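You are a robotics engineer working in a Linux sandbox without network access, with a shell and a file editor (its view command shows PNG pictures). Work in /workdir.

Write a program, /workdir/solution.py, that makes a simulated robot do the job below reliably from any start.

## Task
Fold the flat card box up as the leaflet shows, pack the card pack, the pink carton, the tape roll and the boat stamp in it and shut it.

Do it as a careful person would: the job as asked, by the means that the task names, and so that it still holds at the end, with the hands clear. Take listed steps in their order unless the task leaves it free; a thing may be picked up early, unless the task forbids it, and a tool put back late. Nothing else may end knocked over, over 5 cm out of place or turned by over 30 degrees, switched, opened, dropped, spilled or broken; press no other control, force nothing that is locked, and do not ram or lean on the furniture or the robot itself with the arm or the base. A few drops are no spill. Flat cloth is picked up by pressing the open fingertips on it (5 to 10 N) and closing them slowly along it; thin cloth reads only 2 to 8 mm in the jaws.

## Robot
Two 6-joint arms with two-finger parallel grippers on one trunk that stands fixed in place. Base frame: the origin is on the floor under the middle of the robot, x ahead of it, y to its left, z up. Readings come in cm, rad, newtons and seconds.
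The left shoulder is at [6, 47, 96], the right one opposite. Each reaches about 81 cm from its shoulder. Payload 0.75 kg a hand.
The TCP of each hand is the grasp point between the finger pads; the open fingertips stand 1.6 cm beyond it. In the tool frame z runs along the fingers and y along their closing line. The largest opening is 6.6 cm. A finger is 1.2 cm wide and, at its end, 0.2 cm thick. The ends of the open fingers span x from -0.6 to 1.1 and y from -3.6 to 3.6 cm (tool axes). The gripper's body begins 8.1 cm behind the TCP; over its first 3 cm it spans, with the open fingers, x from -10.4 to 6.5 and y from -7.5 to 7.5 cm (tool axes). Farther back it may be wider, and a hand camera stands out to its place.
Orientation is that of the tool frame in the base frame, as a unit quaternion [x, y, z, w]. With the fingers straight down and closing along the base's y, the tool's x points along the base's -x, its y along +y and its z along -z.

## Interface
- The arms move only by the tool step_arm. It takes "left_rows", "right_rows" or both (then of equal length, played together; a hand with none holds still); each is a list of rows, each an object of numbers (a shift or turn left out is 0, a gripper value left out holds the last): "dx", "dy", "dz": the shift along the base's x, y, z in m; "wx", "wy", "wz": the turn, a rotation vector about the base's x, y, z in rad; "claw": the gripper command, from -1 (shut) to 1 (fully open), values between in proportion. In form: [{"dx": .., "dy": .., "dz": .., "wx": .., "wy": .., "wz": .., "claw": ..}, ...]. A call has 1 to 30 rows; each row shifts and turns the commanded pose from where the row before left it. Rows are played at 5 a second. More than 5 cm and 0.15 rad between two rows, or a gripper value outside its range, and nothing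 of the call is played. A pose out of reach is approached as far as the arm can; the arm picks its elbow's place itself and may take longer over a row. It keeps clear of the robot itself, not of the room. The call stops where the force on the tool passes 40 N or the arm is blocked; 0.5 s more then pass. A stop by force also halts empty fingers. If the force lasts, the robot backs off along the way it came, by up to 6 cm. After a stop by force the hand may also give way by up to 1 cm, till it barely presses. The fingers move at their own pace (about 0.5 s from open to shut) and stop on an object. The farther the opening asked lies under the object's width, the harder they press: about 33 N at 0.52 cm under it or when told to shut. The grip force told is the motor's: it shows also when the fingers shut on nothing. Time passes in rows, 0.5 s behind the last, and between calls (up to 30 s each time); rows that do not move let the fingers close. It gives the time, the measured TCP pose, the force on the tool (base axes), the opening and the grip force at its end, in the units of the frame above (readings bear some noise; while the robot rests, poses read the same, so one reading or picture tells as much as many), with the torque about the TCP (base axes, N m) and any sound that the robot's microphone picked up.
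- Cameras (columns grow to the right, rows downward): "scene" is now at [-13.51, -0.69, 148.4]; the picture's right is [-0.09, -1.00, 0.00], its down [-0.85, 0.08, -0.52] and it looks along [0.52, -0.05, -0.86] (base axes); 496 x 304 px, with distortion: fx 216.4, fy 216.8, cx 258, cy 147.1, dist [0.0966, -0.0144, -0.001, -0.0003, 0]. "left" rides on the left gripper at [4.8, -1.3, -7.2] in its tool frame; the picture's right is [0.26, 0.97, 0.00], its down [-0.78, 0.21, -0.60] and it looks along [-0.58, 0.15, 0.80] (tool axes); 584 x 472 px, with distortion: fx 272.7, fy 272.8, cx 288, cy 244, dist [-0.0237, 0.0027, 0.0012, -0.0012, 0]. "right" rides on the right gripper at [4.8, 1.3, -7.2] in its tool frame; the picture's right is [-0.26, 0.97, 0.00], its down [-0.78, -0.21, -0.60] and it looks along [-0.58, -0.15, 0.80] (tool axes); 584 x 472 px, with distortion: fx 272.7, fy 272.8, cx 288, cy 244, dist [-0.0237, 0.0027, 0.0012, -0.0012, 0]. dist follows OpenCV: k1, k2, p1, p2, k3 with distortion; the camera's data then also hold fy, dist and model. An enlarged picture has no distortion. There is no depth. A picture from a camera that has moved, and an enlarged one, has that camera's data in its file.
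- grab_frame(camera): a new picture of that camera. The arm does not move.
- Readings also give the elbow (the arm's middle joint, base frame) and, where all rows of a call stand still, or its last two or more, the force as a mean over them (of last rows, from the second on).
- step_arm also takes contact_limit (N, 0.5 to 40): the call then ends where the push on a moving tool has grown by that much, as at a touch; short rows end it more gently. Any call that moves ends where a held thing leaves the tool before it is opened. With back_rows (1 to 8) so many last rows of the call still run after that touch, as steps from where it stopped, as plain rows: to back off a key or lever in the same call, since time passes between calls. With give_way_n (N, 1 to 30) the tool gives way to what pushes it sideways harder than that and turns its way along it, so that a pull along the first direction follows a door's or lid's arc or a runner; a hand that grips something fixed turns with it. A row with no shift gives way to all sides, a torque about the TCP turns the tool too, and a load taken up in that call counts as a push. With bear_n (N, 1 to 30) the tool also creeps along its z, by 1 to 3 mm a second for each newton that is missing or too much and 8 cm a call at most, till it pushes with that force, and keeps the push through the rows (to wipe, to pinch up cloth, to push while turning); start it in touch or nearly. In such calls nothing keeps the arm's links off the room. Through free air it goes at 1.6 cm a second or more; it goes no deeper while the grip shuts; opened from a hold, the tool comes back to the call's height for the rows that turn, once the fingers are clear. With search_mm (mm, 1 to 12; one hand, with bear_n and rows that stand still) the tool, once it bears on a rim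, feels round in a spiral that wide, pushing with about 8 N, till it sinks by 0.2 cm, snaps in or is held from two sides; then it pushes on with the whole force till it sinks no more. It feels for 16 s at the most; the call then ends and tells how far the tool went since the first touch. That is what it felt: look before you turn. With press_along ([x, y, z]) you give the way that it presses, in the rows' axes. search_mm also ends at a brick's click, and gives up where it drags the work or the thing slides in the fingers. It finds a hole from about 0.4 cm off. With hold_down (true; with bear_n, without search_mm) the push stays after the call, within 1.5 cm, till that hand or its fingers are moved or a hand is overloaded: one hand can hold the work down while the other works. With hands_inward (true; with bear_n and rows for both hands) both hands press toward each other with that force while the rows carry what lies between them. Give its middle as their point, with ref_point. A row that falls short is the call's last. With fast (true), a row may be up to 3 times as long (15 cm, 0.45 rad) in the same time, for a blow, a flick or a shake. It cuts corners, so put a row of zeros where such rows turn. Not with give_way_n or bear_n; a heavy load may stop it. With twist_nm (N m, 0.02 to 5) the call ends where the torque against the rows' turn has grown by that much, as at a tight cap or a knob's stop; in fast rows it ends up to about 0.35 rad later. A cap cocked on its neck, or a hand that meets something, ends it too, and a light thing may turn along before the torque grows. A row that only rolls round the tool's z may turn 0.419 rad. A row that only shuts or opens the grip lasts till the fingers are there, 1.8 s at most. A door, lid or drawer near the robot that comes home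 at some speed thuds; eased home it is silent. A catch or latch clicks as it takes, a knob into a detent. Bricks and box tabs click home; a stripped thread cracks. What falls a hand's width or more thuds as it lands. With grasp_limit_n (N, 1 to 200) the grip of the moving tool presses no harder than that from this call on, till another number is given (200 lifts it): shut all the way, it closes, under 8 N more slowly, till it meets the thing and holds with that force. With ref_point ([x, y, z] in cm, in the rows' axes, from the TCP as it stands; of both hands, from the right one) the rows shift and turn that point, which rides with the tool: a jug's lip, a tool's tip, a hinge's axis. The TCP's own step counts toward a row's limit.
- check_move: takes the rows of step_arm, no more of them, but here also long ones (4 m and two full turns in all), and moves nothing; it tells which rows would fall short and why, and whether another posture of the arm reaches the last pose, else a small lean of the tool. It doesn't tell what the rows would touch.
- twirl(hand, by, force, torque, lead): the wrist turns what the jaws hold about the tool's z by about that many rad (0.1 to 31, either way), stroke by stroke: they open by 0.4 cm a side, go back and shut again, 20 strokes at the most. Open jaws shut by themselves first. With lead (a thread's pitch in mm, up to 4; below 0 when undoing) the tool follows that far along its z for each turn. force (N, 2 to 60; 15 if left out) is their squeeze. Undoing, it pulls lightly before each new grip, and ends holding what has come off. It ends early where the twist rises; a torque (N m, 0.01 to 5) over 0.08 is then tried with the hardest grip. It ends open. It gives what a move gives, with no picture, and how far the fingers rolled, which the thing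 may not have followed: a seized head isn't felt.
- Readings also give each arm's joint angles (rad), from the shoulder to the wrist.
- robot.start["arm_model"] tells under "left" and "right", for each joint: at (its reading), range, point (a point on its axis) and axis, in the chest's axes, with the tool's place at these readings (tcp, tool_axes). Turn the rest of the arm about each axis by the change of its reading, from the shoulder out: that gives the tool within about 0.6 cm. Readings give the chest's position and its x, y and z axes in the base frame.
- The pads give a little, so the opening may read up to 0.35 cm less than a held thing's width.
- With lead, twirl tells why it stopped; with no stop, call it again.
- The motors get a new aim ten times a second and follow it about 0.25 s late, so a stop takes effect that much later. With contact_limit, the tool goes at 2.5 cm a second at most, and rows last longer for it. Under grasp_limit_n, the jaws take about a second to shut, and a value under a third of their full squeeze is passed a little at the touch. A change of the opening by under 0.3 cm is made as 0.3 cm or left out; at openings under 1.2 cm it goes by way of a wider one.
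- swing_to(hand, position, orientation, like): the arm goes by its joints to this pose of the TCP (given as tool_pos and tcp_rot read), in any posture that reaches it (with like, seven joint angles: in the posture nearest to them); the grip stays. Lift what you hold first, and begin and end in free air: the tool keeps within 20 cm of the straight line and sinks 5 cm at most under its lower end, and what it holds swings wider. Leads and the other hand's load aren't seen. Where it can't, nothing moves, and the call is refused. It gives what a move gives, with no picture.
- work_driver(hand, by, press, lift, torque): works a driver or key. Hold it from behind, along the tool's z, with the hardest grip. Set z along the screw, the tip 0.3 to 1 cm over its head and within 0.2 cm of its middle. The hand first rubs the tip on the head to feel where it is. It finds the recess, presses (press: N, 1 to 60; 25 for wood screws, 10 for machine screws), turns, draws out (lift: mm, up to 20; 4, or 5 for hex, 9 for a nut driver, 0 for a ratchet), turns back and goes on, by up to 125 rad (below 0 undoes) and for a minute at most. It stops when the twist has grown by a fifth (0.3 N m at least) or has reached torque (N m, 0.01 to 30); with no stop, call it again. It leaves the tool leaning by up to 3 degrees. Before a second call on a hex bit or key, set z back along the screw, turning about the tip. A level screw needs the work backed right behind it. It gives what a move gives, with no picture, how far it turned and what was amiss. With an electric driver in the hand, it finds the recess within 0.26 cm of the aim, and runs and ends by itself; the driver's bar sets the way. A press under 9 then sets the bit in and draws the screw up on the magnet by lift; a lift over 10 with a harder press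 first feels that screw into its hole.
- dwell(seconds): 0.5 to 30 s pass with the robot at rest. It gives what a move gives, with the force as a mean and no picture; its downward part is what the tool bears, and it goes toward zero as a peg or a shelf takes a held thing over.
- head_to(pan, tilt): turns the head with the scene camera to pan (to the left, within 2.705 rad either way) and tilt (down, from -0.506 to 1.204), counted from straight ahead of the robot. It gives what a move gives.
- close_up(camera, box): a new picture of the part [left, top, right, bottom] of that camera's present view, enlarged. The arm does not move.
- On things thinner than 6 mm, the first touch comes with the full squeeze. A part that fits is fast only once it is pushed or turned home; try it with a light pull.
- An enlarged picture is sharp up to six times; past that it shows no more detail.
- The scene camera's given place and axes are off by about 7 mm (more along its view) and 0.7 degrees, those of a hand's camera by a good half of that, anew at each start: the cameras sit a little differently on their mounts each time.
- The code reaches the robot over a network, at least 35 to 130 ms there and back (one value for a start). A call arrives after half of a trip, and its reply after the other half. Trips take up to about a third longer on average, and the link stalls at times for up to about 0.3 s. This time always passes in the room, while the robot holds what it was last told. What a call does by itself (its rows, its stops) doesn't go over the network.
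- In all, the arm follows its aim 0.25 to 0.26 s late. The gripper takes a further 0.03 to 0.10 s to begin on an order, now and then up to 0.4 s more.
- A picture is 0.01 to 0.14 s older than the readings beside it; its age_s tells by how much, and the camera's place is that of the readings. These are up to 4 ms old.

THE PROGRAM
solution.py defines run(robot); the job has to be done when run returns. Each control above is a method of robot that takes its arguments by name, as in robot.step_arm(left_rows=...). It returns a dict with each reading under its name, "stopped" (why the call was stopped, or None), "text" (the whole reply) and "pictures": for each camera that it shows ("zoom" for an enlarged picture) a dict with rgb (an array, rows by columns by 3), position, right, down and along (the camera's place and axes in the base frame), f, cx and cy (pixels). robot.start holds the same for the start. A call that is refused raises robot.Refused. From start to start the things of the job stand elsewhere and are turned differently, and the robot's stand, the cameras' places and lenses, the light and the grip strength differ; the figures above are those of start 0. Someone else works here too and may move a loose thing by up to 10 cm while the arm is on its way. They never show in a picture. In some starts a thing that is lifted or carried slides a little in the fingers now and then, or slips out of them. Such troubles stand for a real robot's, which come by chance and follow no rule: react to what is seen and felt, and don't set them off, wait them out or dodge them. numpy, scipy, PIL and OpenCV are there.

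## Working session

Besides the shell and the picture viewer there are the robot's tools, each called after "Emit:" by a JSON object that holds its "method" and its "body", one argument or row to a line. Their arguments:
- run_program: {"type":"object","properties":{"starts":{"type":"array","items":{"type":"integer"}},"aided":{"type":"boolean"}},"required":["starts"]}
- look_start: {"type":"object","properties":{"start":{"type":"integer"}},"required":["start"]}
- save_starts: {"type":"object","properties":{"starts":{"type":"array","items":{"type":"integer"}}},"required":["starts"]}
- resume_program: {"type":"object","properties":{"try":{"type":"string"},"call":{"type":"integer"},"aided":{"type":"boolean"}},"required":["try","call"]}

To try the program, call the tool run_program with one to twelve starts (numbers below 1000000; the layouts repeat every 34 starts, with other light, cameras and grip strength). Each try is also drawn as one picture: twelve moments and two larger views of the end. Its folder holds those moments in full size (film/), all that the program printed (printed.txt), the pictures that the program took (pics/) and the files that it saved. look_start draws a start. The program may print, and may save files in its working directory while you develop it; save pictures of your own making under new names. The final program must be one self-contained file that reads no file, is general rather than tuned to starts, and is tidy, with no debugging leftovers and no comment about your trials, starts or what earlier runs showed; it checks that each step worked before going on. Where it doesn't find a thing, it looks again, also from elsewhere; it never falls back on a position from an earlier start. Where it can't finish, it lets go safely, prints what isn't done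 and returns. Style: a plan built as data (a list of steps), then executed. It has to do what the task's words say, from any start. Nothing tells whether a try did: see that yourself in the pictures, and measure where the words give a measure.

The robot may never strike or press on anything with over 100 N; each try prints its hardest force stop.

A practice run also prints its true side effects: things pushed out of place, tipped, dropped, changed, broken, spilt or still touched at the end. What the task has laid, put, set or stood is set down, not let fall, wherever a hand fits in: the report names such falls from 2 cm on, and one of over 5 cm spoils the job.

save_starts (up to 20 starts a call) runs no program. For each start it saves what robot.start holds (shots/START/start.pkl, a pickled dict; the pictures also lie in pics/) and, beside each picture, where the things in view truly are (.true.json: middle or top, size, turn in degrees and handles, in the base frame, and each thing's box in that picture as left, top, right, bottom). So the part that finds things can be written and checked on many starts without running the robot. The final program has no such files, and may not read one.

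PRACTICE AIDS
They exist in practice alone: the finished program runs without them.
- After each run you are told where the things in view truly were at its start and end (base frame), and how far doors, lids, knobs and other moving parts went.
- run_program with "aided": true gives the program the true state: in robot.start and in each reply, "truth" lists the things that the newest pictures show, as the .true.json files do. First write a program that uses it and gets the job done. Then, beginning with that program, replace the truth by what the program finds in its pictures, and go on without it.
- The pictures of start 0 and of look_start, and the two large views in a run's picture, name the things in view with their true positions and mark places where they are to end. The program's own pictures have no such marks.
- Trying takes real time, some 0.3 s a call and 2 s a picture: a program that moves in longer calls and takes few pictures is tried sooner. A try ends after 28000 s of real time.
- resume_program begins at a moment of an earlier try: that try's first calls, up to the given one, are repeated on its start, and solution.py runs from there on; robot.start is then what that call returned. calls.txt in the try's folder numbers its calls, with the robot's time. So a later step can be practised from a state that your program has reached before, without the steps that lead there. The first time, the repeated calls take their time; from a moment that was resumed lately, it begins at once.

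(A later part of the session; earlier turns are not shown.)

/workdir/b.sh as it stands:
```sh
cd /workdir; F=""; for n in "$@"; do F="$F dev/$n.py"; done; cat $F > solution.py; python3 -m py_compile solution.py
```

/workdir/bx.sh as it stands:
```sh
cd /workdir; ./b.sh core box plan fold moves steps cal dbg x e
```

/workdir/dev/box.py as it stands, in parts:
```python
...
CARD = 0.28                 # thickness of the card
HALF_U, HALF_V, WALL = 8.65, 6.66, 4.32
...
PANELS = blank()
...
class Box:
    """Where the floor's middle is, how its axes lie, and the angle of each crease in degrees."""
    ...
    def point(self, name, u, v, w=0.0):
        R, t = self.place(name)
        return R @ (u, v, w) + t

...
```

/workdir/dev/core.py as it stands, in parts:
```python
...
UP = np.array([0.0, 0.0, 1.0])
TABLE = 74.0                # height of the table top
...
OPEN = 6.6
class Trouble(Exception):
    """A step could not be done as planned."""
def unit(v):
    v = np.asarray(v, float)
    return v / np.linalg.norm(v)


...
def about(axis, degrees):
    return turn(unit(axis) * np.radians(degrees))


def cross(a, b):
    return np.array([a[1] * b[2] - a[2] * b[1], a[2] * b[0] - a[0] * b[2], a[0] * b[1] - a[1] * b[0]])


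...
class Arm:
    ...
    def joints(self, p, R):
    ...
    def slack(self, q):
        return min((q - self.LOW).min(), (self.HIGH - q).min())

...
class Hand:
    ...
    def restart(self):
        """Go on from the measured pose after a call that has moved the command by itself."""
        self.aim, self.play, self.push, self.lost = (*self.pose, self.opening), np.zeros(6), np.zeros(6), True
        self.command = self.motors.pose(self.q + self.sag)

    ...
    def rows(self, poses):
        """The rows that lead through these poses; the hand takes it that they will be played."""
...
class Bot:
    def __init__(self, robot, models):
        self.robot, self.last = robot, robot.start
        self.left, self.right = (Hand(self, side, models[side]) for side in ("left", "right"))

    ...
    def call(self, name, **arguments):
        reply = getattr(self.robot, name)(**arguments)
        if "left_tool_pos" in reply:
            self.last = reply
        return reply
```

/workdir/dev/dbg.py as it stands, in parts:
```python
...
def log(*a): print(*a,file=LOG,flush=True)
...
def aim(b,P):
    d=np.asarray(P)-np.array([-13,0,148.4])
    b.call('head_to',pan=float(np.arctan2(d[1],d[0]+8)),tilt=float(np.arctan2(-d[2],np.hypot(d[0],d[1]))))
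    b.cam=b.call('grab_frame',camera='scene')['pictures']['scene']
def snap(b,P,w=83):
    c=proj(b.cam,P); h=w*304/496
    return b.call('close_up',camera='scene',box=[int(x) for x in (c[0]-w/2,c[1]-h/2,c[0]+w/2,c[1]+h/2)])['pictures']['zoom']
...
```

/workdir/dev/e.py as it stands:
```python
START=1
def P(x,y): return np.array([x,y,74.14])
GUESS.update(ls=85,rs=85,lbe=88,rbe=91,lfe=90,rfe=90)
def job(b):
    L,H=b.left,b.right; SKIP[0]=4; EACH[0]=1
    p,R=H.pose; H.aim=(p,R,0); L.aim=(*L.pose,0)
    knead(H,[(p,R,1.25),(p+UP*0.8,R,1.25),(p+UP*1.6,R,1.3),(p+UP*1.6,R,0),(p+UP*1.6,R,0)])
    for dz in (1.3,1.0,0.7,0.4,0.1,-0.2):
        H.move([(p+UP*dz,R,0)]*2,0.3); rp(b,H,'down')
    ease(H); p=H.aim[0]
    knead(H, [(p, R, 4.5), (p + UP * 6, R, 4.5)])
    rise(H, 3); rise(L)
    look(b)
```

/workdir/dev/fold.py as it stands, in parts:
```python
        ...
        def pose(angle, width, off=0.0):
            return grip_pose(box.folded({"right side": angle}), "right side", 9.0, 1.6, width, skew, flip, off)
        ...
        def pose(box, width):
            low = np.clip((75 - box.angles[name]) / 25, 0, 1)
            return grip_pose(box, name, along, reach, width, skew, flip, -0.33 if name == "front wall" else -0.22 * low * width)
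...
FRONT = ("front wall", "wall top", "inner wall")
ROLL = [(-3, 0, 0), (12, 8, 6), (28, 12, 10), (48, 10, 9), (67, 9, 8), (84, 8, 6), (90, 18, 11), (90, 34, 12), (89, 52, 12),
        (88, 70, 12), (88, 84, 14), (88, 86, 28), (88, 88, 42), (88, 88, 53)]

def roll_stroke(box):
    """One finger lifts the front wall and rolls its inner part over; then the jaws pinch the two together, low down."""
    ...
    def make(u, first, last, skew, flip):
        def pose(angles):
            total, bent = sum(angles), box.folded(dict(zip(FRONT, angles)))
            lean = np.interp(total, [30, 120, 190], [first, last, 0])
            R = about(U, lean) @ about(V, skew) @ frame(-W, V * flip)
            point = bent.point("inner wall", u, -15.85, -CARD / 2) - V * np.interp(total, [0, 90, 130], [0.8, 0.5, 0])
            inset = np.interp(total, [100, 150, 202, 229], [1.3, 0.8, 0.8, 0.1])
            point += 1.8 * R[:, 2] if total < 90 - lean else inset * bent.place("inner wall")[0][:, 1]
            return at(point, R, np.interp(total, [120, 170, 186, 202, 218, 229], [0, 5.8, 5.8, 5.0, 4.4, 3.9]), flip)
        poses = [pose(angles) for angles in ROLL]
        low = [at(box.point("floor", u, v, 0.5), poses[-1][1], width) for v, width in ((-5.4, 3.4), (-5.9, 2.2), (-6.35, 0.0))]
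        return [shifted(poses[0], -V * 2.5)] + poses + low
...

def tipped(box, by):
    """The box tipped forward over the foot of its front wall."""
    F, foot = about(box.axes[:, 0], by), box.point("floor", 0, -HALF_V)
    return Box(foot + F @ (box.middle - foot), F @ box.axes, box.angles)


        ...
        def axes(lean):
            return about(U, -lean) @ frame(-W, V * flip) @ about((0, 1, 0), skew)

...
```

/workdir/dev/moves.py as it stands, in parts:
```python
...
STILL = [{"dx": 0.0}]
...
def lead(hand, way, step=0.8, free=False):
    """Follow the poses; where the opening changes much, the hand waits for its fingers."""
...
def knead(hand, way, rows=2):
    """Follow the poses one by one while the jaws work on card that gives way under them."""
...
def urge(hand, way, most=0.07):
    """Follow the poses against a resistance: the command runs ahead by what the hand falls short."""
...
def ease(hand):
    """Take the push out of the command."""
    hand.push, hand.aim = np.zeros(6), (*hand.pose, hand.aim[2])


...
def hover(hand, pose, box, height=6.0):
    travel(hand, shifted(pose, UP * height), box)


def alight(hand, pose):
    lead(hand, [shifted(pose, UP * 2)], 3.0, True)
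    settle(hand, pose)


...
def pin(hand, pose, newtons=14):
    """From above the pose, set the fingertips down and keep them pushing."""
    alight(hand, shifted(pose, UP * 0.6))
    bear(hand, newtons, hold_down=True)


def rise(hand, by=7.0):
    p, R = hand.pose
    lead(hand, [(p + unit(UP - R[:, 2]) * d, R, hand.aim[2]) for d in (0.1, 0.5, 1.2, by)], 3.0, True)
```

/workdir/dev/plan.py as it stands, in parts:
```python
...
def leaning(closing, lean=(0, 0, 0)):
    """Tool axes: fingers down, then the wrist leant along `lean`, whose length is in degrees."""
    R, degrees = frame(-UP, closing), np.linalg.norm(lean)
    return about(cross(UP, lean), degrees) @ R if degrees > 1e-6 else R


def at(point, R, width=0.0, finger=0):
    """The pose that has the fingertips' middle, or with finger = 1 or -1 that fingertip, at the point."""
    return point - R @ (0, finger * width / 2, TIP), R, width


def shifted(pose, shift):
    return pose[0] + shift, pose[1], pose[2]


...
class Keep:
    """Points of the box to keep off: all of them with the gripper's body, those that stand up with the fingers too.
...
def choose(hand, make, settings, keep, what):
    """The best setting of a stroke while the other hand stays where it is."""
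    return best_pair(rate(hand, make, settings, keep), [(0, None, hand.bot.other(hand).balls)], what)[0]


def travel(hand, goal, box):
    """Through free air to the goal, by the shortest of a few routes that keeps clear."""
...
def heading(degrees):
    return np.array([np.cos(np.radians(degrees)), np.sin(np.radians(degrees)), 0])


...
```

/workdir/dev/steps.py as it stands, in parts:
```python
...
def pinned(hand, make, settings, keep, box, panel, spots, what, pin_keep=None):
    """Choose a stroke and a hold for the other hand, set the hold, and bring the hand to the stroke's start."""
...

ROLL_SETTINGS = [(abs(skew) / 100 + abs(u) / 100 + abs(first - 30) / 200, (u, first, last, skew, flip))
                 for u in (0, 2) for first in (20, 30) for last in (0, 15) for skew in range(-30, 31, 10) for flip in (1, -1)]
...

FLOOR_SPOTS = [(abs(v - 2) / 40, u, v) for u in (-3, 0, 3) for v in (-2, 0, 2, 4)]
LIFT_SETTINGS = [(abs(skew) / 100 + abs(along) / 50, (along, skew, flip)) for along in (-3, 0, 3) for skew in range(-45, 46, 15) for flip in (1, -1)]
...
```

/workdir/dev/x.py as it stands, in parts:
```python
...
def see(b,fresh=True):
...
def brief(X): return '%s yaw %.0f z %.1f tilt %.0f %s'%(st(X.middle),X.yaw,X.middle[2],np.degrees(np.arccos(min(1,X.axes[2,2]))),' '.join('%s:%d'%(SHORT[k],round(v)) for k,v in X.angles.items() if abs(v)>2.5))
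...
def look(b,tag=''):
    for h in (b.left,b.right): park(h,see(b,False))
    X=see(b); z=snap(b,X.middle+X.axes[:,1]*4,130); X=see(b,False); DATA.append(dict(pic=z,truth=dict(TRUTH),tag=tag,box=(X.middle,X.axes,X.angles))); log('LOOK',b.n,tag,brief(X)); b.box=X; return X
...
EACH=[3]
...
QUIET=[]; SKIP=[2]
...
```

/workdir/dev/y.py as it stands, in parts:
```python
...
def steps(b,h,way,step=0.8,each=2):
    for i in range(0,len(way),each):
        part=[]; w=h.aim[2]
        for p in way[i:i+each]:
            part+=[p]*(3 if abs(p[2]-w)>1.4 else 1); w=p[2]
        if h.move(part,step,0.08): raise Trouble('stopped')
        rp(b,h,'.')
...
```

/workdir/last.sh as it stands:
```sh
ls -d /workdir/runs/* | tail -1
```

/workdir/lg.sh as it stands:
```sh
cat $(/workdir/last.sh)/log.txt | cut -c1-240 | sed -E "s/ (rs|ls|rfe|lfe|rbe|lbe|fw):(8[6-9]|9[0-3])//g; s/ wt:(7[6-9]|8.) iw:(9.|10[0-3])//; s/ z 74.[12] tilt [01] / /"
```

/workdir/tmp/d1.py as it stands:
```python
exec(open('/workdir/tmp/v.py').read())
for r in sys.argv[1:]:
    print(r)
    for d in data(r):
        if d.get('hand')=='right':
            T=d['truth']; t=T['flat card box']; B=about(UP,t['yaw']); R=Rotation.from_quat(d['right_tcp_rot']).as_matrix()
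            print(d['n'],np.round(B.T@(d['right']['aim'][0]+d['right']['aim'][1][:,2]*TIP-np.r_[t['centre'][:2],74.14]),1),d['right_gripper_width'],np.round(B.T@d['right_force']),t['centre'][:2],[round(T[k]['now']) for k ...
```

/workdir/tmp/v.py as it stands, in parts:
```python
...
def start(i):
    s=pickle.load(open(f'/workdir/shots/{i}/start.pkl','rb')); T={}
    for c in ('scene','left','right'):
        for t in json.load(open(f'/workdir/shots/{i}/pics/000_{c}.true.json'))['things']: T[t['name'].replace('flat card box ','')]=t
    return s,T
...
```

```bash
cd /workdir; python3 - <<'E'
s=open('dev/steps.py').read()
a=s.index('ROLL_SETTINGS'); b=s.index('FLOOR_SPOTS')
s=s[:a]+'''ROLL_SETTINGS = [(abs(skew - 20) / 100 + abs(u - 1) / 100 + abs(first - 30) / 200, (u, first, last, skew, flip))
                 for u in (0, 2) for first in (20, 30) for last in (0, 15) for skew in (10, 20, 30) for flip in (1, -1)]
ROLL_SPOTS = [(abs(v) / 30, u, v) for u in (-4, 0) for v in (0, 2)]
CLICK_SETTINGS = [(abs(u + 6) / 30 + tilt / 200 + abs(np.sin(np.radians(spin))) / 5, (u, tilt, toward, spin))
                  for u in (-7, -6, -5) for tilt in (15, 25, 35) for toward in (150, 180, 210) for spin in range(0, 360, 30)]


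def roll_front(bot):
    """The right hand rolls the wall and pinches its tabs over their slots; the left one presses them home."""
    box, left, right = look(bot), bot.left, bot.right
    _, way = pinned(right, roll_stroke(box), ROLL_SETTINGS, Keep([box], FRONT), box, "floor", ROLL_SPOTS, "roll the front wall")
    urge(right, way[1:-3], 0.04)
    for _ in range(2):
        ease(right)
        urge(right, way[-3:-2], 0.02)
        ease(right)
        knead(right, way[-2:])
        if right.opening < 1.15:
            break
    else:
        raise Trouble("the inner wall doesn't go down")
    ease(right)
    rise(left, 6, UP)
    V = box.axes[:, 1]
    rolled = Box(box.middle + V * ((right.pose[0] - box.middle) @ V + 6.38), box.axes, dict(box.angles, **dict.fromkeys(FRONT, 90)))
    press = click_stroke(rolled)
    spot, = press(*choose(left, press, CLICK_SETTINGS, Keep([rolled], PANELS), "press the tabs home"))
    hover(left, spot, rolled, 3)
    clicks = bot.clicks
    pin(left, spot, 12)
    p, R = right.pose
    knead(right, [(p, R, 2.5)])
    if bot.clicks == clicks:
        raise Trouble("the tabs didn't click")
    lead(right, [(p + UP * 0.5, R, 2.5), (p + UP * 5, R, 2.5)], 1.5)
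    rise(right, 3)
    rise(left)


'''+s[b:]
open('dev/steps.py','w').write(s)
s=open('dev/fold.py').read()
s=s.replace('''def tipped(''','''def click_stroke(box):
    """The lower fingertip of the slightly open jaws comes down on the front wall's top."""
    def make(u, tilt, toward, spin):
        R = leaning(heading(box.yaw + spin), heading(box.yaw + toward) * tilt)
        return [at(box.point("floor", u, -6.25, WALL + 0.35), R, 1.2, -np.sign(R[2, 1]))]
    return make


def tipped(''')
open('dev/fold.py','w').write(s)
s=open('dev/moves.py').read()
s=s.replace('''def rise(hand, by=7.0):
    p, R = hand.pose
    lead(hand, [(p + unit(UP - R[:, 2]) * d, R, hand.aim[2]) for d in (0.1, 0.5, 1.2, by)], 3.0, True)''','''def rise(hand, by=7.0, way=None):
    p, R = hand.pose
    way = unit(UP - R[:, 2]) if way is None else way
    lead(hand, [(p + way * d, R, hand.aim[2]) for d in (0.1, 0.5, 1.2, by)], 3.0, True)''')
open('dev/moves.py','w').write(s)
s=open('dev/core.py').read()
s=s.replace("self.robot, self.last = robot, robot.start","self.robot, self.last, self.clicks = robot, robot.start, 0")
s=s.replace('''            self.last = reply
''','''            self.last = reply
        self.clicks += reply.get("text", "").count("click")
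''')
open('dev/core.py','w').write(s)
s=open('dev/e.py').read()
a=s.index('    p,R=H.pose; H.aim')
s=s[:a]+'''    SKIP[0]=7; roll_front(b); look(b)
'''
open('dev/e.py','w').write(s)
E
./bx.sh
```

```text
(no output)
```

Emit:
{"method": "resume_program", "body": {
  "try": "040_start1",
  "call": 325,
  "aided": true
}}

```text
start 1: the program ran to its end; ended at 588 s after 41 calls; force stops 0; side effects: order box is still touched; order box front is still touched; order box roll is still touched; order box inner is still touched; picture: runs/062_start1/film.png
truly, at the start (base frame, cm): flat card box middle [37.4, 11.7, 74.1], turned -44.0 degrees; card pack middle [59.2, -4.0, 75.7], turned -43.0 degrees; flat card box inside top [37.5, 11.8, 74.3], turned -44.0 degrees; pink carton middle [65.4, -10.5, 75.7], turned -54.0 degrees; tape roll middle [52.0, -10.2, 75.7], turned 133.0 degrees; boat stamp middle [57.8, -16.4, 75.7], turned -37.0 degrees; flat card box right front ear middle [38.8, -2.3, 74.1], turned to -0.0 degrees (shut 90.0, open 0.0); flat card box left front ear middle [23.4, 12.8, 74.1], turned to -0.0 degrees (shut 90.0, open 0.0); flat card box front wall middle [31.3, 5.4, 74.1], turned to -0.0 degrees (shut 90.0, open 0.0); flat card box wall top middle [29.5, 3.6, 74.1], turned to -0.0 degrees (shut 90.0, open 0.0); flat card box inner wall middle [27.8, 1.9, 74.1], turned to 0.0 degrees (shut 90.0, open 0.0); flat card box left side middle [29.7, 19.3, 74.1], turned to 0.0 degrees (shut 90.0, open 0.0); flat card box left back ear middle [35.8, 25.5, 74.1], turned to 0.0 degrees (shut 90.0, open 0.0); flat card box right side middle [45.2, 4.2, 74.1], turned to 0.0 degrees (shut 90.0, open 0.0); flat card box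 back wall middle [43.6, 18.0, 74.1], turned to -0.0 degrees (shut 90.0, open 0.0); goods board middle [58.0, -10.0, 74.4], turned -47.0 degrees
truly, at the end (base frame, cm): flat card box middle [34.6, 1.7, 74.1], turned -17.0 degrees; card pack middle [59.2, -4.0, 75.7], turned -43.0 degrees; flat card box inside top [34.7, 1.9, 74.3], turned -17.0 degrees; pink carton middle [65.4, -10.5, 75.7], turned -54.0 degrees; tape roll middle [52.0, -10.2, 75.7], turned 133.0 degrees; boat stamp middle [57.8, -16.4, 75.7], turned -37.0 degrees; flat card box front wall middle [32.4, -5.2, 76.2], turned to 73.5 degrees (shut 90.0, open 0.0); flat card box wall top middle [32.3, -5.7, 78.6], turned to 27.2 degrees (shut 90.0, open 0.0); flat card box inner wall middle [32.7, -4.3, 80.5], turned to 31.4 degrees (shut 90.0, open 0.0); flat card box left side middle [26.1, 4.4, 76.3], turned to 82.3 degrees (shut 90.0, open 0.0); flat card box right front ear middle [38.6, -6.2, 76.6], turned to 88.7 degrees (shut 90.0, open 0.0); flat card box left back ear middle [30.3, 9.7, 76.6], turned to 91.5 degrees (shut 90.0, open 0.0); flat card box left front ear middle [26.8, -2.3, 76.6], turned to 91.7 degrees (shut 90.0, open 0.0); flat card box back wall middle [37.3, 10.2, 74.1], turned to 0.1 degrees (shut 90.0, open 0.0); flat card box right side middle [43.1, -0.9, 76.3], turned to 83.2 degrees (shut 90.0, open 0.0); flat card box right back ear middle [42.7, 5.8, 76.6], turned to 91.1 degrees (shut 90.0, open 0.0)
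truly, parts that move: flat card box right front ear turns from 90 (shut) to 0 (open) degrees: -0 at the start, -0 to 128.5 on the way, 88.7 at the end; flat card box left front ear turns from 90 (shut) to 0 (open) degrees: -0 at the start, -0 to 112.9 on the way, 91.7 at the end; flat card box front wall turns from 90 (shut) to 0 (open) degrees: -0 at the start, -0 to 94 on the way, 73.5 at the end; flat card box wall top turns from 90 (shut) to 0 (open) degrees: -0 at the start, -0.4 to 92 on the way, 27.2 at the end; flat card box inner wall turns from 90 (shut) to 0 (open) degrees: 0 at the start, 0 to 31.4 on the way, 31.4 at the end; flat card box left side turns from 90 (shut) to 0 (open) degrees: 0 at the start, 0 to 92.1 on the way, 82.3 at the end; flat card box left back ear turns from 90 (shut) to 0 (open) degrees: 0 at the start, 0 to 91.5 on the way, 91.5 at the end; flat card box right side turns from 90 (shut) to 0 (open) degrees: 0 at the start, 0 to 91.2 on the way, 83.2 at the end
```

```bash
cd /workdir; ./lg.sh
```

```text
LOOK 5  [11.42 23.2 ] yaw -18 rs:83 ls:85
   chose roll the front wall [0.08 0.37 0.5 ] ((0, 30, 0, 20, 1), (-4, 0, 30, 90, 180))
   11 bear l [-4.  -0.   0.3] err [0. 0. 0.] w 0.0 17.8 [-2.  3. 19.] [11.43 23.22] yaw -18 rs:83 ls:79
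   23 urge r [ 0.2 -5.5  7.8] err [ 0.3 -0.2  0.1] w 0.0 18.8 [ -4. -12.   3.] [11.53 23.24] yaw -18 wt:16 iw:8 rs:83 rfe:103 ls:79 lfe:98
   34 urge r [-0.3 -5.4  1.3] err [-0.1 -0.1 -0. ] w 3.91 0.6 [ 4. 10. -6.] [11.55 23.26] yaw -17 fw:80 wt:48 iw:23 rs:83 ls:82
STOP stopped in row 1 (right hand): the held thing left the tool; the commanded pose is now the measured one
   36 urge r [-0.1 -5.6  0.5] err [ 0.1 -0.1 -0. ] w 3.3 0.4 [ -5. -12.   3.] [11.55 23.26] yaw -17 fw:81 wt:43 iw:23 rs:83 ls:82
   37 k r [-0.1 -6.1  0.4] err [ 0.1 -0.1 -0.1] w 2.35 6.0 [5. 9. 1.] [11.55 23.26] yaw -17 fw:81 wt:34 iw:19 rs:83 ls:82
   38 k r [-0.  -6.5  0.5] err [ 0.1 -0.1  0. ] w 1.97 21.1 [4. 8. 0.] [11.55 23.26] yaw -17 fw:76 wt:25 iw:29 rs:83 ls:82
   39 urge r [-0.  -5.7  0.4] err [ 0.2 -0.2 -0.1] w 3.42 1.0 [ -5. -12.   3.] [11.55 23.26] yaw -17 fw:79 wt:36 iw:24 rs:83 ls:82
   40 k r [-0.  -6.1  0.3] err [ 0.1 -0.1 -0.2] w 2.42 9.0 [ 6. 11.  0.] [11.55 23.26] yaw -17 fw:79 wt:33 iw:23 rs:83 ls:82
   41 k r [ 0.  -6.7  0.4] err [ 0.2 -0.2 -0.1] w 2.1 22.6 [5. 9. 2.] [11.55 23.26] yaw -17 fw:74 wt:27 iw:31 rs:83 ls:82
end 41
TROUBLE the inner wall doesn't go down
```

```bash
cd /workdir; python3 tmp/d1.py 062_start1 | tail -20; python3 tmp/d1.py 060_start1 | sed -n 18,36p
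```

```text
22 [-0.1 -7.3  7.9] 0.0 [ -4. -10.   2.] [34.6, 1.7] [82, 12, 6, 91, 91, 83, 79]
23 [-0.1 -5.3  7.7] 0.0 [ -4. -12.   3.] [34.6, 1.7] [92, 16, 8, 103, 98, 83, 79]
24 [-0.1 -5.   7.2] 1.85 [ -6. -12.   3.] [34.6, 1.7] [94, 29, 13, 128, 113, 82, 79]
25 [-0.1 -5.2  6.4] 3.84 [3. 2. 6.] [34.6, 1.7] [93, 47, 14, 115, 105, 82, 78]
26 [-0.1 -5.8  5.3] 5.84 [ 7. 12.  3.] [34.6, 1.7] [88, 69, 13, 101, 106, 83, 82]
27 [-0.1 -5.7  4.2] 5.82 [-1. -5.  7.] [34.6, 1.7] [86, 86, 14, 100, 105, 89, 90]
28 [-0.1 -5.5  3.2] 4.89 [ -2. -10.  13.] [34.6, 1.7] [83, 92, 18, 95, 100, 91, 92]
29 [-0.1 -5.5  3.2] 4.85 [ -3. -12.  16.] [34.6, 1.7] [83, 89, 22, 96, 100, 91, 92]
30 [-0.1 -5.3  2.1] 4.39 [ 1. -1.  3.] [34.6, 1.7] [78, 48, 23, 89, 92, 83, 82]
31 [-0.1 -5.3  2.1] 4.39 [4. 8. 1.] [34.6, 1.7] [74, 48, 23, 89, 92, 83, 82]
32 [-0.1 -5.3  2.1] 4.39 [ 2.  5. -7.] [34.6, 1.7] [73, 48, 23, 89, 92, 83, 82]
33 [-0.1 -5.3  1.3] 3.91 [ 1.  2. -6.] [34.6, 1.7] [77, 48, 23, 89, 92, 83, 82]
34 [-0.2 -5.3  1.3] 3.91 [ 4. 10. -6.] [34.6, 1.7] [80, 48, 23, 89, 92, 83, 82]
35 [-0.1 -5.6  0.5] 3.3 [2. 0. 0.] [34.6, 1.7] [81, 43, 23, 89, 92, 83, 82]
36 [-0.2 -5.5  0.5] 3.3 [ -5. -12.   3.] [34.6, 1.7] [81, 43, 23, 89, 92, 83, 82]
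37 [-0.2 -6.   0.5] 2.35 [5. 9. 0.] [34.6, 1.7] [81, 34, 19, 89, 92, 83, 82]
38 [-0.2 -6.4  0.5] 1.97 [4. 8. 0.] [34.6, 1.7] [76, 25, 29, 89, 92, 83, 82]
39 [-0.2 -5.5  0.5] 3.42 [ -5. -12.   3.] [34.6, 1.7] [79, 36, 24, 89, 92, 83, 82]
40 [-0.2 -6.   0.5] 2.42 [ 6. 11.  0.] [34.6, 1.7] [79, 33, 23, 89, 92, 83, 82]
41 [-0.2 -6.4  0.5] 2.1 [5. 9. 2.] [34.6, 1.7] [74, 27, 31, 89, 92, 83, 82]
30 [-0.1 -5.3  6.4] 3.8 [-1. -3.  5.] [34.6, 1.8] [94, 46, 14, 126, 113, 82, 79]
31 [-0.1 -5.3  6.4] 3.84 [4. 5. 6.] [34.6, 1.8] [93, 50, 13, 113, 105, 82, 79]
32 [-0.1 -5.9  5.3] 5.88 [ 7. 11.  3.] [34.6, 1.8] [87, 68, 13, 100, 104, 82, 81]
33 [-0.1 -5.9  5.3] 5.88 [ 5. 12.  2.] [34.6, 1.8] [84, 72, 13, 98, 102, 83, 82]
34 [-0.1 -5.8  4.2] 5.88 [-0. -4. 12.] [34.6, 1.8] [83, 78, 23, 99, 104, 87, 87]
35 [-0.2 -5.6  3.2] 5.04 [-0. -3. 13.] [34.6, 1.8] [88, 59, 50, 95, 108, 85, 89]
36 [-0.2 -5.6  3.2] 5.06 [ 4. 10. 13.] [34.6, 1.8] [90, 58, 53, 95, 110, 84, 90]
37 [-0.1 -5.5  3.2] 5.02 [2. 3. 3.] [34.5, 1.8] [87, 68, 67, 89, 92, 86, 89]
38 [-0.1 -5.4  2.1] 4.47 [-3. -5.  4.] [34.5, 1.8] [87, 77, 67, 89, 89, 88, 88]
39 [-0.1 -5.4  2.1] 4.47 [-1. -1.  1.] [34.5, 1.8] [87, 75, 62, 89, 89, 88, 88]
40 [-0.1 -5.4  2.1] 4.47 [-1.  3. -1.] [34.5, 1.8] [86, 75, 61, 89, 89, 88, 88]
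41 [-0.1 -5.4  1.3] 3.97 [1. 8. 0.] [34.5, 1.8] [85, 71, 61, 89, 89, 88, 88]
42 [-0.1 -5.4  1.3] 3.97 [-3.  4.  0.] [34.5, 1.8] [85, 71, 61, 89, 89, 88, 88]
43 [-0.1 -5.4  1.3] 3.99 [-0. 13. -1.] [34.5, 1.8] [85, 71, 61, 89, 89, 88, 88]
44 [-0.5 -5.4  0.4] 3.36 [1. 1. 1.] [34.5, 1.8] [86, 73, 71, 89, 89, 88, 88]
45 [-0.1 -5.5  0.5] 3.36 [2. 7. 0.] [34.5, 1.8] [86, 73, 70, 89, 89, 88, 88]
46 [-0.1 -6.   0.5] 2.27 [ 5. 15. -5.] [34.5, 1.8] [88, 67, 93, 89, 89, 88, 88]
47 [-0.1 -6.5  0.5] 0.84 [ 3.  9. -5.] [34.5, 1.8] [90, 70, 110, 90, 90, 88, 88]
48 [-0.5 -6.4  0.1] 0.84 [ -3. -11.  10.] [34.5, 1.8] [90, 70, 110, 90, 90, 88, 88]
```

```bash
cd /workdir; python3 - <<'E'
s=open('dev/fold.py').read()
s=s.replace("(88, 70, 12), (88, 84, 14), (88, 86, 28), (88, 88, 42), (88, 88, 53)]","(88, 70, 12), (88, 84, 14), (88, 85, 19), (88, 86, 30), (88, 88, 42), (88, 88, 54)]")
s=s.replace("inset = np.interp(total, [100, 150, 202, 229], [1.3, 0.8, 0.8, 0.1])","inset = np.interp(total, [100, 150, 204, 218, 230], [1.3, 0.95, 0.95, 0.7, 0.3])")
s=s.replace("np.interp(total, [120, 170, 186, 202, 218, 229], [0, 5.8, 5.8, 5.0, 4.4, 3.9])","np.interp(total, [120, 170, 186, 192, 204, 218, 230], [0, 5.6, 5.4, 4.2, 4.0, 3.75, 3.45])")
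s=s.replace("((-5.4, 3.4), (-5.9, 2.2), (-6.35, 0.0))","((-5.5, 3.0), (-5.95, 2.0), (-6.35, 0.0))")
open('dev/fold.py','w').write(s)
E
./bx.sh
```

```text
(no output)
```

Emit:
{"method": "resume_program", "body": {
  "try": "040_start1",
  "call": 325,
  "aided": true
}}

```text
start 1: the program ran to its end; ended at 622 s after 56 calls; force stops 0; side effects: none; picture: runs/063_start1/film.png
truly, at the start (base frame, cm): flat card box middle [37.4, 11.7, 74.1], turned -44.0 degrees; card pack middle [59.2, -4.0, 75.7], turned -43.0 degrees; flat card box inside top [37.5, 11.8, 74.3], turned -44.0 degrees; pink carton middle [65.4, -10.5, 75.7], turned -54.0 degrees; tape roll middle [52.0, -10.2, 75.7], turned 133.0 degrees; boat stamp middle [57.8, -16.4, 75.7], turned -37.0 degrees; flat card box right front ear middle [38.8, -2.3, 74.1], turned to -0.0 degrees (shut 90.0, open 0.0); flat card box left front ear middle [23.4, 12.8, 74.1], turned to -0.0 degrees (shut 90.0, open 0.0); flat card box front wall middle [31.3, 5.4, 74.1], turned to -0.0 degrees (shut 90.0, open 0.0); flat card box wall top middle [29.5, 3.6, 74.1], turned to -0.0 degrees (shut 90.0, open 0.0); flat card box inner wall middle [27.8, 1.9, 74.1], turned to 0.0 degrees (shut 90.0, open 0.0); flat card box left side middle [29.7, 19.3, 74.1], turned to 0.0 degrees (shut 90.0, open 0.0); flat card box left back ear middle [35.8, 25.5, 74.1], turned to 0.0 degrees (shut 90.0, open 0.0); flat card box right side middle [45.2, 4.2, 74.1], turned to 0.0 degrees (shut 90.0, open 0.0); flat card box back wall middle [43.6, 18.0, 74.1], turned to -0.0 degrees (shut 90.0, open 0.0); goods board middle [58.0, -10.0, 74.4], turned -47.0 degrees
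truly, at the end (base frame, cm): flat card box middle [34.5, 1.7, 74.1], turned -19.0 degrees; card pack middle [59.2, -4.0, 75.7], turned -43.0 degrees; flat card box inside top [34.6, 1.9, 74.3], turned -19.0 degrees; pink carton middle [65.4, -10.5, 75.7], turned -54.0 degrees; tape roll middle [52.0, -10.2, 75.7], turned 133.0 degrees; boat stamp middle [57.8, -16.4, 75.7], turned -37.0 degrees; flat card box left lid wing middle [30.9, 21.4, 74.2], turned to 1.1 degrees (shut 90.0, open 0.0); flat card box lid flap middle [42.7, 25.4, 74.2], turned to 0.3 degrees (shut 90.0, open 0.0); flat card box wall top middle [32.5, -4.3, 78.5], turned to 81.1 degrees (shut 90.0, open 0.0); striped hand towel middle [29.0, 66.1, 75.7], its own corners [[32.5, 55.5, 74.3], [21.1, 64.1, 74.1], [29.4, 71.5, 79.1], [36.8, 68.2, 74.1]], 36% lying open; flat card box front wall middle [32.4, -4.6, 76.3], turned to 89.4 degrees (shut 90.0, open 0.0); flat card box inner wall middle [32.6, -3.9, 76.4], turned to 97.8 degrees (shut 90.0, open 0.0); flat card box lid middle [40.1, 17.9, 74.2], turned to 0.0 degrees (shut 90.0, open 0.0); flat card box left front ear middle [26.8, -2.3, 76.4], turned to 89.5 degrees (shut 90.0, open 0.0); flat card box right side middle [42.8, -1.1, 76.3], turned to 88.7 degrees (shut 90.0, open 0.0); goods board middle [58.0, -10.0, 74.4], turned -47.0 degrees
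truly, parts that move: flat card box right front ear turns from 90 (shut) to 0 (open) degrees: -0 at the start, -0 to 123.3 on the way, 89.5 at the end; flat card box left front ear turns from 90 (shut) to 0 (open) degrees: -0 at the start, -0 to 110.9 on the way, 89.5 at the end; flat card box front wall turns from 90 (shut) to 0 (open) degrees: -0 at the start, -0 to 93.6 on the way, 89.4 at the end; flat card box wall top turns from 90 (shut) to 0 (open) degrees: -0 at the start, -0.4 to 93.7 on the way, 81.1 at the end; flat card box inner wall turns from 90 (shut) to 0 (open) degrees: 0 at the start, 0 to 109 on the way, 97.8 at the end; flat card box left side turns from 90 (shut) to 0 (open) degrees: 0 at the start, 0 to 92 on the way, 88.7 at the end; flat card box left back ear turns from 90 (shut) to 0 (open) degrees: 0 at the start, 0 to 91.5 on the way, 91.5 at the end; flat card box right side turns from 90 (shut) to 0 (open) degrees: 0 at the start, 0 to 91.9 on the way, 88.7 at the end
```

```bash
cd /workdir; python3 tmp/d1.py $(basename $(./last.sh)) | tail -n +16; ./lg.sh | tail -12
```

```text
25 [-0.1 -5.3  6.3] 3.65 [3. 2. 6.] [34.6, 1.7] [93, 49, 12, 116, 105, 82, 79]
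26 [-0.1 -5.9  5.3] 5.65 [ 6. 12.  2.] [34.6, 1.7] [92, 64, 13, 110, 111, 82, 82]
27 [-0.1 -5.9  5.3] 5.65 [4. 9. 2.] [34.6, 1.7] [92, 66, 13, 109, 110, 82, 82]
28 [-0.1 -5.9  5.3] 5.65 [1. 3. 3.] [34.6, 1.7] [87, 72, 13, 105, 106, 83, 83]
29 [-0.1 -5.6  4.2] 5.38 [-4. -6.  6.] [34.6, 1.7] [86, 91, 13, 101, 103, 91, 92]
30 [-0.1 -5.1  3.8] 4.09 [ -5. -13.  10.] [34.6, 1.7] [84, 94, 14, 99, 101, 92, 92]
31 [-0.1 -5.2  3.2] 4.14 [-2. -9. 21.] [34.6, 1.7] [84, 92, 16, 99, 101, 92, 92]
32 [-0.1 -5.2  3.2] 4.14 [ -6. -14.  22.] [34.6, 1.7] [86, 83, 33, 100, 100, 92, 92]
33 [-0.1 -5.2  2.3] 3.78 [0. 2. 4.] [34.6, 1.7] [87, 88, 50, 89, 89, 89, 89]
34 [-0.1 -5.2  2.3] 3.84 [-2.  2. -2.] [34.6, 1.7] [87, 88, 50, 89, 89, 89, 89]
35 [ 0.1 -5.   2.3] 3.84 [ 1. 10. -6.] [34.4, 1.5] [86, 86, 50, 89, 89, 89, 89]
36 [ 0.2 -4.9  1.4] 3.74 [ 2. 13.  0.] [34.3, 1.4] [86, 84, 52, 89, 89, 89, 89]
37 [ 0.  -5.5  0.4] 3.04 [-0. -0.  0.] [34.4, 1.5] [88, 84, 65, 89, 89, 89, 89]
38 [ 0.1 -5.3  0.5] 3.13 [ -5. -11.  -1.] [34.4, 1.5] [87, 84, 64, 89, 89, 89, 89]
39 [ 0.  -5.9  0.5] 2.12 [ 6. 11. -2.] [34.4, 1.6] [88, 86, 77, 90, 90, 89, 89]
40 [-0.  -6.3  0.5] 0.84 [ 2.  4. -2.] [34.5, 1.6] [90, 71, 109, 90, 90, 88, 88]
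47 [ 0.1 -6.4  0.6] 2.54 [ 0. -0. -2.] [34.5, 1.7] [90, 81, 98, 90, 90, 89, 89]
48 [ 0.1 -6.4  1.1] 2.54 [ 2.  6. -4.] [34.5, 1.7] [90, 81, 98, 90, 90, 89, 89]
49 [ 0.1 -6.4  5.6] 2.54 [ 1.  1. -4.] [34.5, 1.7] [90, 81, 98, 90, 90, 89, 89]
50 [ 0.5 -6.8  7.7] 2.54 [ 0.  2. -5.] [34.5, 1.7] [90, 81, 98, 90, 90, 89, 89]
54 [ 10.  -30.1  24.9] 6.53 [4. 6. 2.] [34.5, 1.7] [89, 81, 98, 90, 90, 89, 89]
STOP stopped in row 1 (right hand): the held thing left the tool; the commanded pose is now the measured one
   38 urge r [ 0.  -5.4  0.4] err [-0.1 -0.1 -0.1] w 3.13 2.7 [ -6. -11.  -1.] [11.23 23.25] yaw -19 wt:84 iw:64
   39 k r [ 0.1 -5.9  0.4] err [ 0.  -0.  -0.1] w 2.12 5.6 [ 6. 11. -2.] [11.31 23.22] yaw -19 wt:86 iw:77
   40 k r [ 0.  -6.5  0.4] err [ 0.  -0.2 -0.1] w 0.84 21.3 [ 2.  4. -2.] [11.37 23.25] yaw -18 wt:71 iw:109
   chose press the tabs home [0.29 0.   0.47] ((-7, 25, 150, 30), None)
   46 bear l [-6.5 -6.2  5. ] err [0. 0. 0.] w 1.13 0.1 [ 2. -3. 15.] [11.55 23.18] yaw -19 z 74.4 tilt 2 wt:73 iw:108
SOUND heard: click, click
   47 k r [ 0.1 -6.5  0.6] err [-0. -0.  0.] w 2.54 0.0 [ 0. -0. -2.] [11.5  23.21] yaw -19 z 74.1 tilt 0
   48 . r [-0.  -6.7  0.6] err [-0.1 -0.3 -0.4] w 2.54 0.1 [ 2.  6. -4.] [11.5  23.21] yaw -19 z 74.1 tilt 0
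   49 . r [ 0.  -6.7  5.2] err [-0.  -0.2 -0.4] w 2.54 0.0 [ 1.  1. -4.] [11.5  23.21] yaw -19 z 74.1 tilt 0
LOOK 56  [11.51 23.19] yaw -19 z 74.1 tilt 0
end 56
```

```bash
cd /workdir; cat > tmp/g1.py <<'E'
exec(open('/workdir/tmp/v.py').read())
exec(open('/workdir/dev/dbg.py').read().split('MODEL=')[1].split('\n')[0].join(['MODEL=','']))
class Rb: pass
for i in range(34):
    s,T=start(i); r=Rb(); r.start=s; b=Bot(r,s['arm_model']); out=[]
    for n,ax in (('card pack',(90,)),('pink carton',(0,90)),('tape roll',range(0,180,15)),('boat stamp',(0,90))):
        if n not in T: out.append(n+' -'); continue
        t=T[n]; c=np.r_[t['centre'][:2],75.7]; res={}
        for h in (b.left,b.right):
            best=None
            for lean in range(0,56,5):
                for a in ax:
                    for sg in (1,-1):
                        for flip in (1,-1):
                            cl=heading(t['yaw']+a); R=leaning(cl*flip,cross(cl,UP)*sg*lean)
                            if lean>30 and R[2,0]>0: continue
                            q=h.arm.joints(*at(c+UP*2.5,R)[:2]); q2=h.arm.joints(*at(c,R)[:2])
                            if min(h.arm.slack(q),h.arm.slack(q2))>0.12 and best is None: best=lean
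            res[h.side[0]]=best
        out.append('%s %s %s l%s r%s'%(n.split()[1],np.round(t['centre'][:2]),round(t['yaw']),res['l'],res['r']))
    print(i,' | '.join(out))
print(T['card pack'],T['flat card box inside top'] if 'flat card box inside top' in T else T['inside top'])
E
python3 tmp/g1.py
```

```text
0 pack [58. -3.] -46 lNone rNone | carton [ 64. -10.] -57 lNone r35 | roll [51. -9.] 130 lNone r5 | stamp [ 56. -16.] -40 lNone r5
1 pack [59. -4.] -43 lNone rNone | carton [ 65. -10.] -54 lNone r40 | roll [ 52. -10.] 133 lNone r5 | stamp [ 58. -16.] -37 lNone r10
2 pack [60. -3.] -55 lNone rNone | carton [ 65. -11.] -66 lNone r35 | roll [52. -7.] 121 l45 r10 | stamp [ 56. -15.] -49 lNone r5
3 pack [58. -3.] -45 lNone rNone | carton [ 64. -10.] -56 lNone r35 | roll [51. -9.] 131 lNone r5 | stamp [ 56. -15.] -39 lNone r5
4 pack [61. -4.] -66 lNone rNone | carton [ 64. -12.] -77 lNone r35 | roll [52. -7.] 110 l45 r10 | stamp [ 55. -15.] -60 lNone r5
5 pack [57. -4.] -25 lNone rNone | carton [65. -8.] -36 lNone r55 | roll [ 52. -12.] 151 lNone r0 | stamp [ 60. -16.] -19 lNone r15
6 pack [59. -4.] -45 lNone rNone | carton [ 65. -10.] -56 lNone r35 | roll [ 51. -10.] 131 lNone r5 | stamp [ 57. -16.] -39 lNone r5
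7 pack [57. -4.] -38 lNone rNone | carton [ 64. -10.] -49 lNone r35 | roll [ 50. -10.] 138 lNone r0 | stamp [ 56. -16.] -32 lNone r5
8 pack [59. -2.] -54 lNone rNone | carton [ 64. -10.] -65 lNone r35 | roll [50. -7.] 122 l40 r5 | stamp [ 55. -14.] -48 lNone r5
9 pack [55. -2.] -32 l40 rNone | carton [63. -7.] -43 lNone r35 | roll [49. -9.] 144 lNone r0 | stamp [ 56. -14.] -26 lNone r5
10 pack [52.  7.] -57 l10 rNone | carton [56. -0.] -68 l45 r35 | roll [43.  3.] 119 l0 r15 | stamp [47. -4.] -51 l25 r5
11 pack [57. -2.] -39 lNone rNone | carton [64. -8.] -50 lNone r35 | roll [50. -9.] 137 lNone r0 | stamp [ 56. -15.] -33 lNone r5
12 pack [57. -4.] -40 lNone rNone | carton [ 64. -10.] -51 lNone r35 | roll [ 50. -10.] 136 lNone r0 | stamp [ 56. -16.] -34 lNone r5
13 pack [60. -4.] -53 lNone rNone | carton [ 64. -11.] -64 lNone r35 | roll [51. -9.] 123 lNone r5 | stamp [ 56. -16.] -47 lNone r5
14 pack [58. -1.] -49 lNone rNone | carton [64. -8.] -60 lNone r35 | roll [51. -6.] 127 l40 r10 | stamp [ 56. -13.] -43 lNone r5
15 pack [55. -5.] -14 lNone rNone | carton [64. -8.] -25 lNone rNone | roll [ 52. -14.] 162 lNone r0 | stamp [ 60. -16.] -8 lNone r15
16 pack [57. -4.] -26 lNone rNone | carton [64. -9.] -37 lNone r45 | roll [ 52. -12.] 150 lNone r0 | stamp [ 59. -16.] -20 lNone r10
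17 pack [58. -5.] -44 lNone rNone | carton [ 64. -12.] -55 lNone r30 | roll [ 51. -11.] 132 lNone r0 | stamp [ 56. -17.] -38 lNone r5
18 pack [56. -3.] -39 lNone rNone | carton [62. -9.] -50 lNone r30 | roll [ 49. -10.] 137 l45 r0 | stamp [ 55. -16.] -33 lNone r0
19 pack [58. -2.] -50 l45 rNone | carton [63. -9.] -61 lNone r30 | roll [50. -7.] 126 l35 r5 | stamp [ 55. -14.] -44 lNone r5
20 pack [56. -4.] -39 lNone rNone | carton [ 63. -10.] -50 lNone r30 | roll [ 50. -10.] 137 lNone r0 | stamp [ 56. -16.] -33 lNone r0
21 pack [59. -2.] -57 lNone rNone | carton [ 64. -10.] -68 lNone r35 | roll [51. -6.] 119 l40 r10 | stamp [ 55. -14.] -51 lNone r5
22 pack [58. -2.] -47 lNone rNone | carton [64. -9.] -58 lNone r40 | roll [51. -7.] 129 l40 r5 | stamp [ 56. -14.] -41 lNone r5
23 pack [58. -1.] -49 lNone rNone | carton [64. -8.] -60 lNone r35 | roll [50. -7.] 127 l40 r5 | stamp [ 56. -13.] -43 lNone r5
24 pack [59. -5.] -47 lNone rNone | carton [ 65. -12.] -58 lNone r35 | roll [ 51. -10.] 129 lNone r0 | stamp [ 57. -17.] -41 lNone r5
25 pack [58. -2.] -43 lNone rNone | carton [64. -8.] -54 lNone r40 | roll [51. -8.] 133 l45 r5 | stamp [ 56. -14.] -37 lNone r10
26 pack [58. -1.] -46 lNone rNone | carton [63. -8.] -57 lNone r35 | roll [50. -7.] 130 l40 r5 | stamp [ 55. -14.] -40 lNone r5
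27 pack [58. -5.] -44 lNone rNone | carton [ 64. -11.] -55 lNone r35 | roll [ 51. -11.] 132 lNone r0 | stamp [ 57. -17.] -38 lNone r5
28 pack [58. -2.] -50 lNone rNone | carton [63. -9.] -61 lNone r35 | roll [50. -7.] 126 l40 r5 | stamp [ 55. -14.] -44 lNone r5
29 pack [60. -4.] -53 lNone rNone | carton [ 65. -11.] -64 lNone r35 | roll [52. -8.] 123 lNone r5 | stamp [ 56. -15.] -47 lNone r5
30 pack [53.  6.] -70 l15 rNone | carton [55. -2.] -81 lNone r35 | roll [44.  4.] 106 l0 r15 | stamp [46. -4.] -64 l20 r5
31 pack [57. -4.] -42 lNone rNone | carton [ 63. -10.] -53 lNone r30 | roll [ 50. -10.] 134 lNone r0 | stamp [ 56. -16.] -36 lNone r0
32 pack [57. -4.] -35 lNone rNone | carton [64. -9.] -46 lNone r35 | roll [ 50. -11.] 141 lNone r0 | stamp [ 57. -16.] -29 lNone r5
33 pack [58. -4.] -39 lNone rNone | carton [ 64. -10.] -50 lNone r35 | roll [ 51. -11.] 137 lNone r0 | stamp [ 57. -17.] -33 lNone r5Traceback (most recent call last):
  File "/workdir/tmp/g1.py", line 22, in <module>
    print(T['card pack'],T['flat card box inside top'] if 'flat card box inside top' in T else T['inside top'])
                                                                                               ~^^^^^^^^^^^^^^
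KeyError: 'inside top'
```

```bash
cd /workdir; cat > dev/pack.py <<'E'


# ---------------------------------------------------------------- the goods

BOARD = 0.9                 # thickness of the board on which the goods lie
# size; place (u, v) in the box; the jaws' line there, from u; the jaws' possible lines on the thing, from its length
GOODS = {"tape roll": ((4.0, 4.0, 1.6), (2.45, -2.3), 0, range(0, 180, 15)),
         "pink carton": ((4.0, 4.0, 1.6), (2.45, 2.6), 0, (0, 90)),
         "card pack": ((7.0, 5.0, 1.6), (-3.9, 0.2), 90, (90,)),
         "boat stamp": ((3.6, 2.8, 1.7), (6.35, 0.0), 90, (0,))}


class Good:
    """One of the things to pack: the middle of its underside, and the heading of its length."""

    def __init__(self, name, foot, yaw):
        self.name, self.foot, self.yaw, self.size = name, np.array(foot, float), yaw, GOODS[name][0]

    def width(self, line):
        return self.size[line == 90]


def take_stroke(good, box):
    """Take a thing by its sides, carry it low over the wall and set it down at its place."""
    _, spot, closing, _ = GOODS[good.name]
    place = box.point("floor", *spot, CARD / 2)

    def make(line, lean, flip, half_turns):
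        jaws = heading(good.yaw + line)
        back, slant = cross(jaws, UP), np.sin(np.radians(lean))
        R = leaning(jaws * flip, back * lean)
        hold = UP * (0.35 + 0.8 * abs(slant)) - back * 0.4 * slant
        spin = (box.yaw + closing - good.yaw - line + 90) % 180 - 90 + 180 * half_turns

        def pose(t, height, width):
            F, foot = about(UP, spin * t), good.foot + (place - good.foot) * t
            return at(np.r_[foot[:2], height] + F @ hold, F @ R, width)
        wide, loose, high = min(OPEN, good.width(line) + 2.2), good.width(line) + 0.7, TABLE + WALL + 1.5
        return [pose(0, high, wide), pose(0, good.foot[2], wide)] + [pose(t, high, good.width(line)) for t in np.linspace(0, 1, 6)] + \
               [pose(1, place[2], loose), pose(1, high, loose)]
    return make


def take_settings(name):
    return [(abs(lean) / 100 + abs(half_turns) / 10, (line, lean, flip, half_turns))
            for line in GOODS[name][3] for lean in (0, 10, -10, 20, -20, 30, -30, 38, -38) for flip in (1, -1) for half_turns in (-1, 0, 1)]


def drag_stroke(good, shift):
    """Both fingertips bear on a thing's top and draw it along."""
    def make(lean, flip):
        R = leaning(cross(shift, UP) * flip, unit(shift) * lean)
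        return [at(good.foot + UP * (good.size[2] + 0.8 * np.sin(np.radians(lean))) + shift * t, R, good.size[1] - 1.8)
                for t in np.linspace(0, 1, 8)]
    return make


DRAG_SETTINGS = [(lean / 100, (lean, flip)) for lean in (10, 20, 30, 38, 45) for flip in (1, -1)]
E
cat > dev/e.py <<'E'
START=1
GUESS.update(ls=89,rs=89,lbe=90,rbe=90,lfe=90,rfe=90,fw=89,wt=82,iw=97)
def tgood(b,n):
    t=TRUTH[n]; return Good(n,np.r_[t['centre'][:2],t['centre'][2]-GOODS[n][0][2]/2],t['yaw'])
def tell(b,tag):
    X=see(b); log(tag,b.n,[(n[:4],np.round(X.axes.T@(np.array(TRUTH[n]['centre'])-X.middle),1),round(TRUTH[n]['yaw']-X.yaw),TRUTH[n].get('tilt')) for n in GOODS if n in TRUTH],TRUTH['goods board']['centre'],brief(X))
def pics(b,h,P,tag):
    z=snap(b,P,60); DATA.append(dict(pic=z,truth=dict(TRUTH),tag=tag+' scene'))
    s=b.call('grab_frame',camera=h.side)['pictures'][h.side]; DATA.append(dict(pic=s,truth=dict(TRUTH),tag=tag+' hand',pose=h.reading,opening=h.opening))
def job(b):
    L,H=b.left,b.right; EACH[0]=30; QUIET.append(1)
    box=look(b); keep=Keep([box]); allthings=b.things; tell(b,'start')
    b.things=allthings[(allthings[:,2]<75)|(allthings[:,1]>15)]
    for n in GOODS:
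        g=tgood(b,n)
        if n=='card pack':
            sh=unit((H.arm.shoulder-g.foot)*(1,1,0)); sh=sh*(np.linalg.norm((H.arm.shoulder-g.foot)[:2])-57.5)
            make=drag_stroke(g,sh); way=make(*choose(H,make,DRAG_SETTINGS,keep,'drag'))
            hover(H,way[0],box,4); pics(b,H,g.foot,n); alight(H,shifted(way[0],UP*0.6))
            down=dict(bear_n=4,press_along=[0,0,-1])
            b.call('step_arm',right_rows=STILL*8,**down); H.restart(); off=H.pose[0]-way[0][0]; log('off',off,H.force)
            b.call('step_arm',right_rows=H.rows([shifted(p,off) for p in way[1:]]),**down); H.restart(); log('off',H.pose[0]-way[-1][0],H.force)
            rise(H,4); tell(b,'dragged'); g=tgood(b,n)
        make=take_stroke(g,box); way=make(*choose(H,make,take_settings(n),Keep([box],PANELS),n))
        travel(H,way[0],box); pics(b,H,g.foot,n); alight(H,way[1])
        knead(H,[(*way[1][:2],0)],3); log('grip',H.opening,H.grip)
        lead(H,[(*p[:2],0) for p in way[2:-2]],2.0,True); log('carried',H.opening,H.grip)
        alight(H,(*way[-2][:2],0)); log('down',H.pose[0]-way[-2][0],H.force)
        knead(H,way[-2:-1],3); lead(H,way[-1:],1.5,True); tell(b,n)
    look(b); pics(b,H,box.middle,'packed')
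E
./b.sh core box plan fold moves steps pack cal dbg x e
```

```text
(no output)
```

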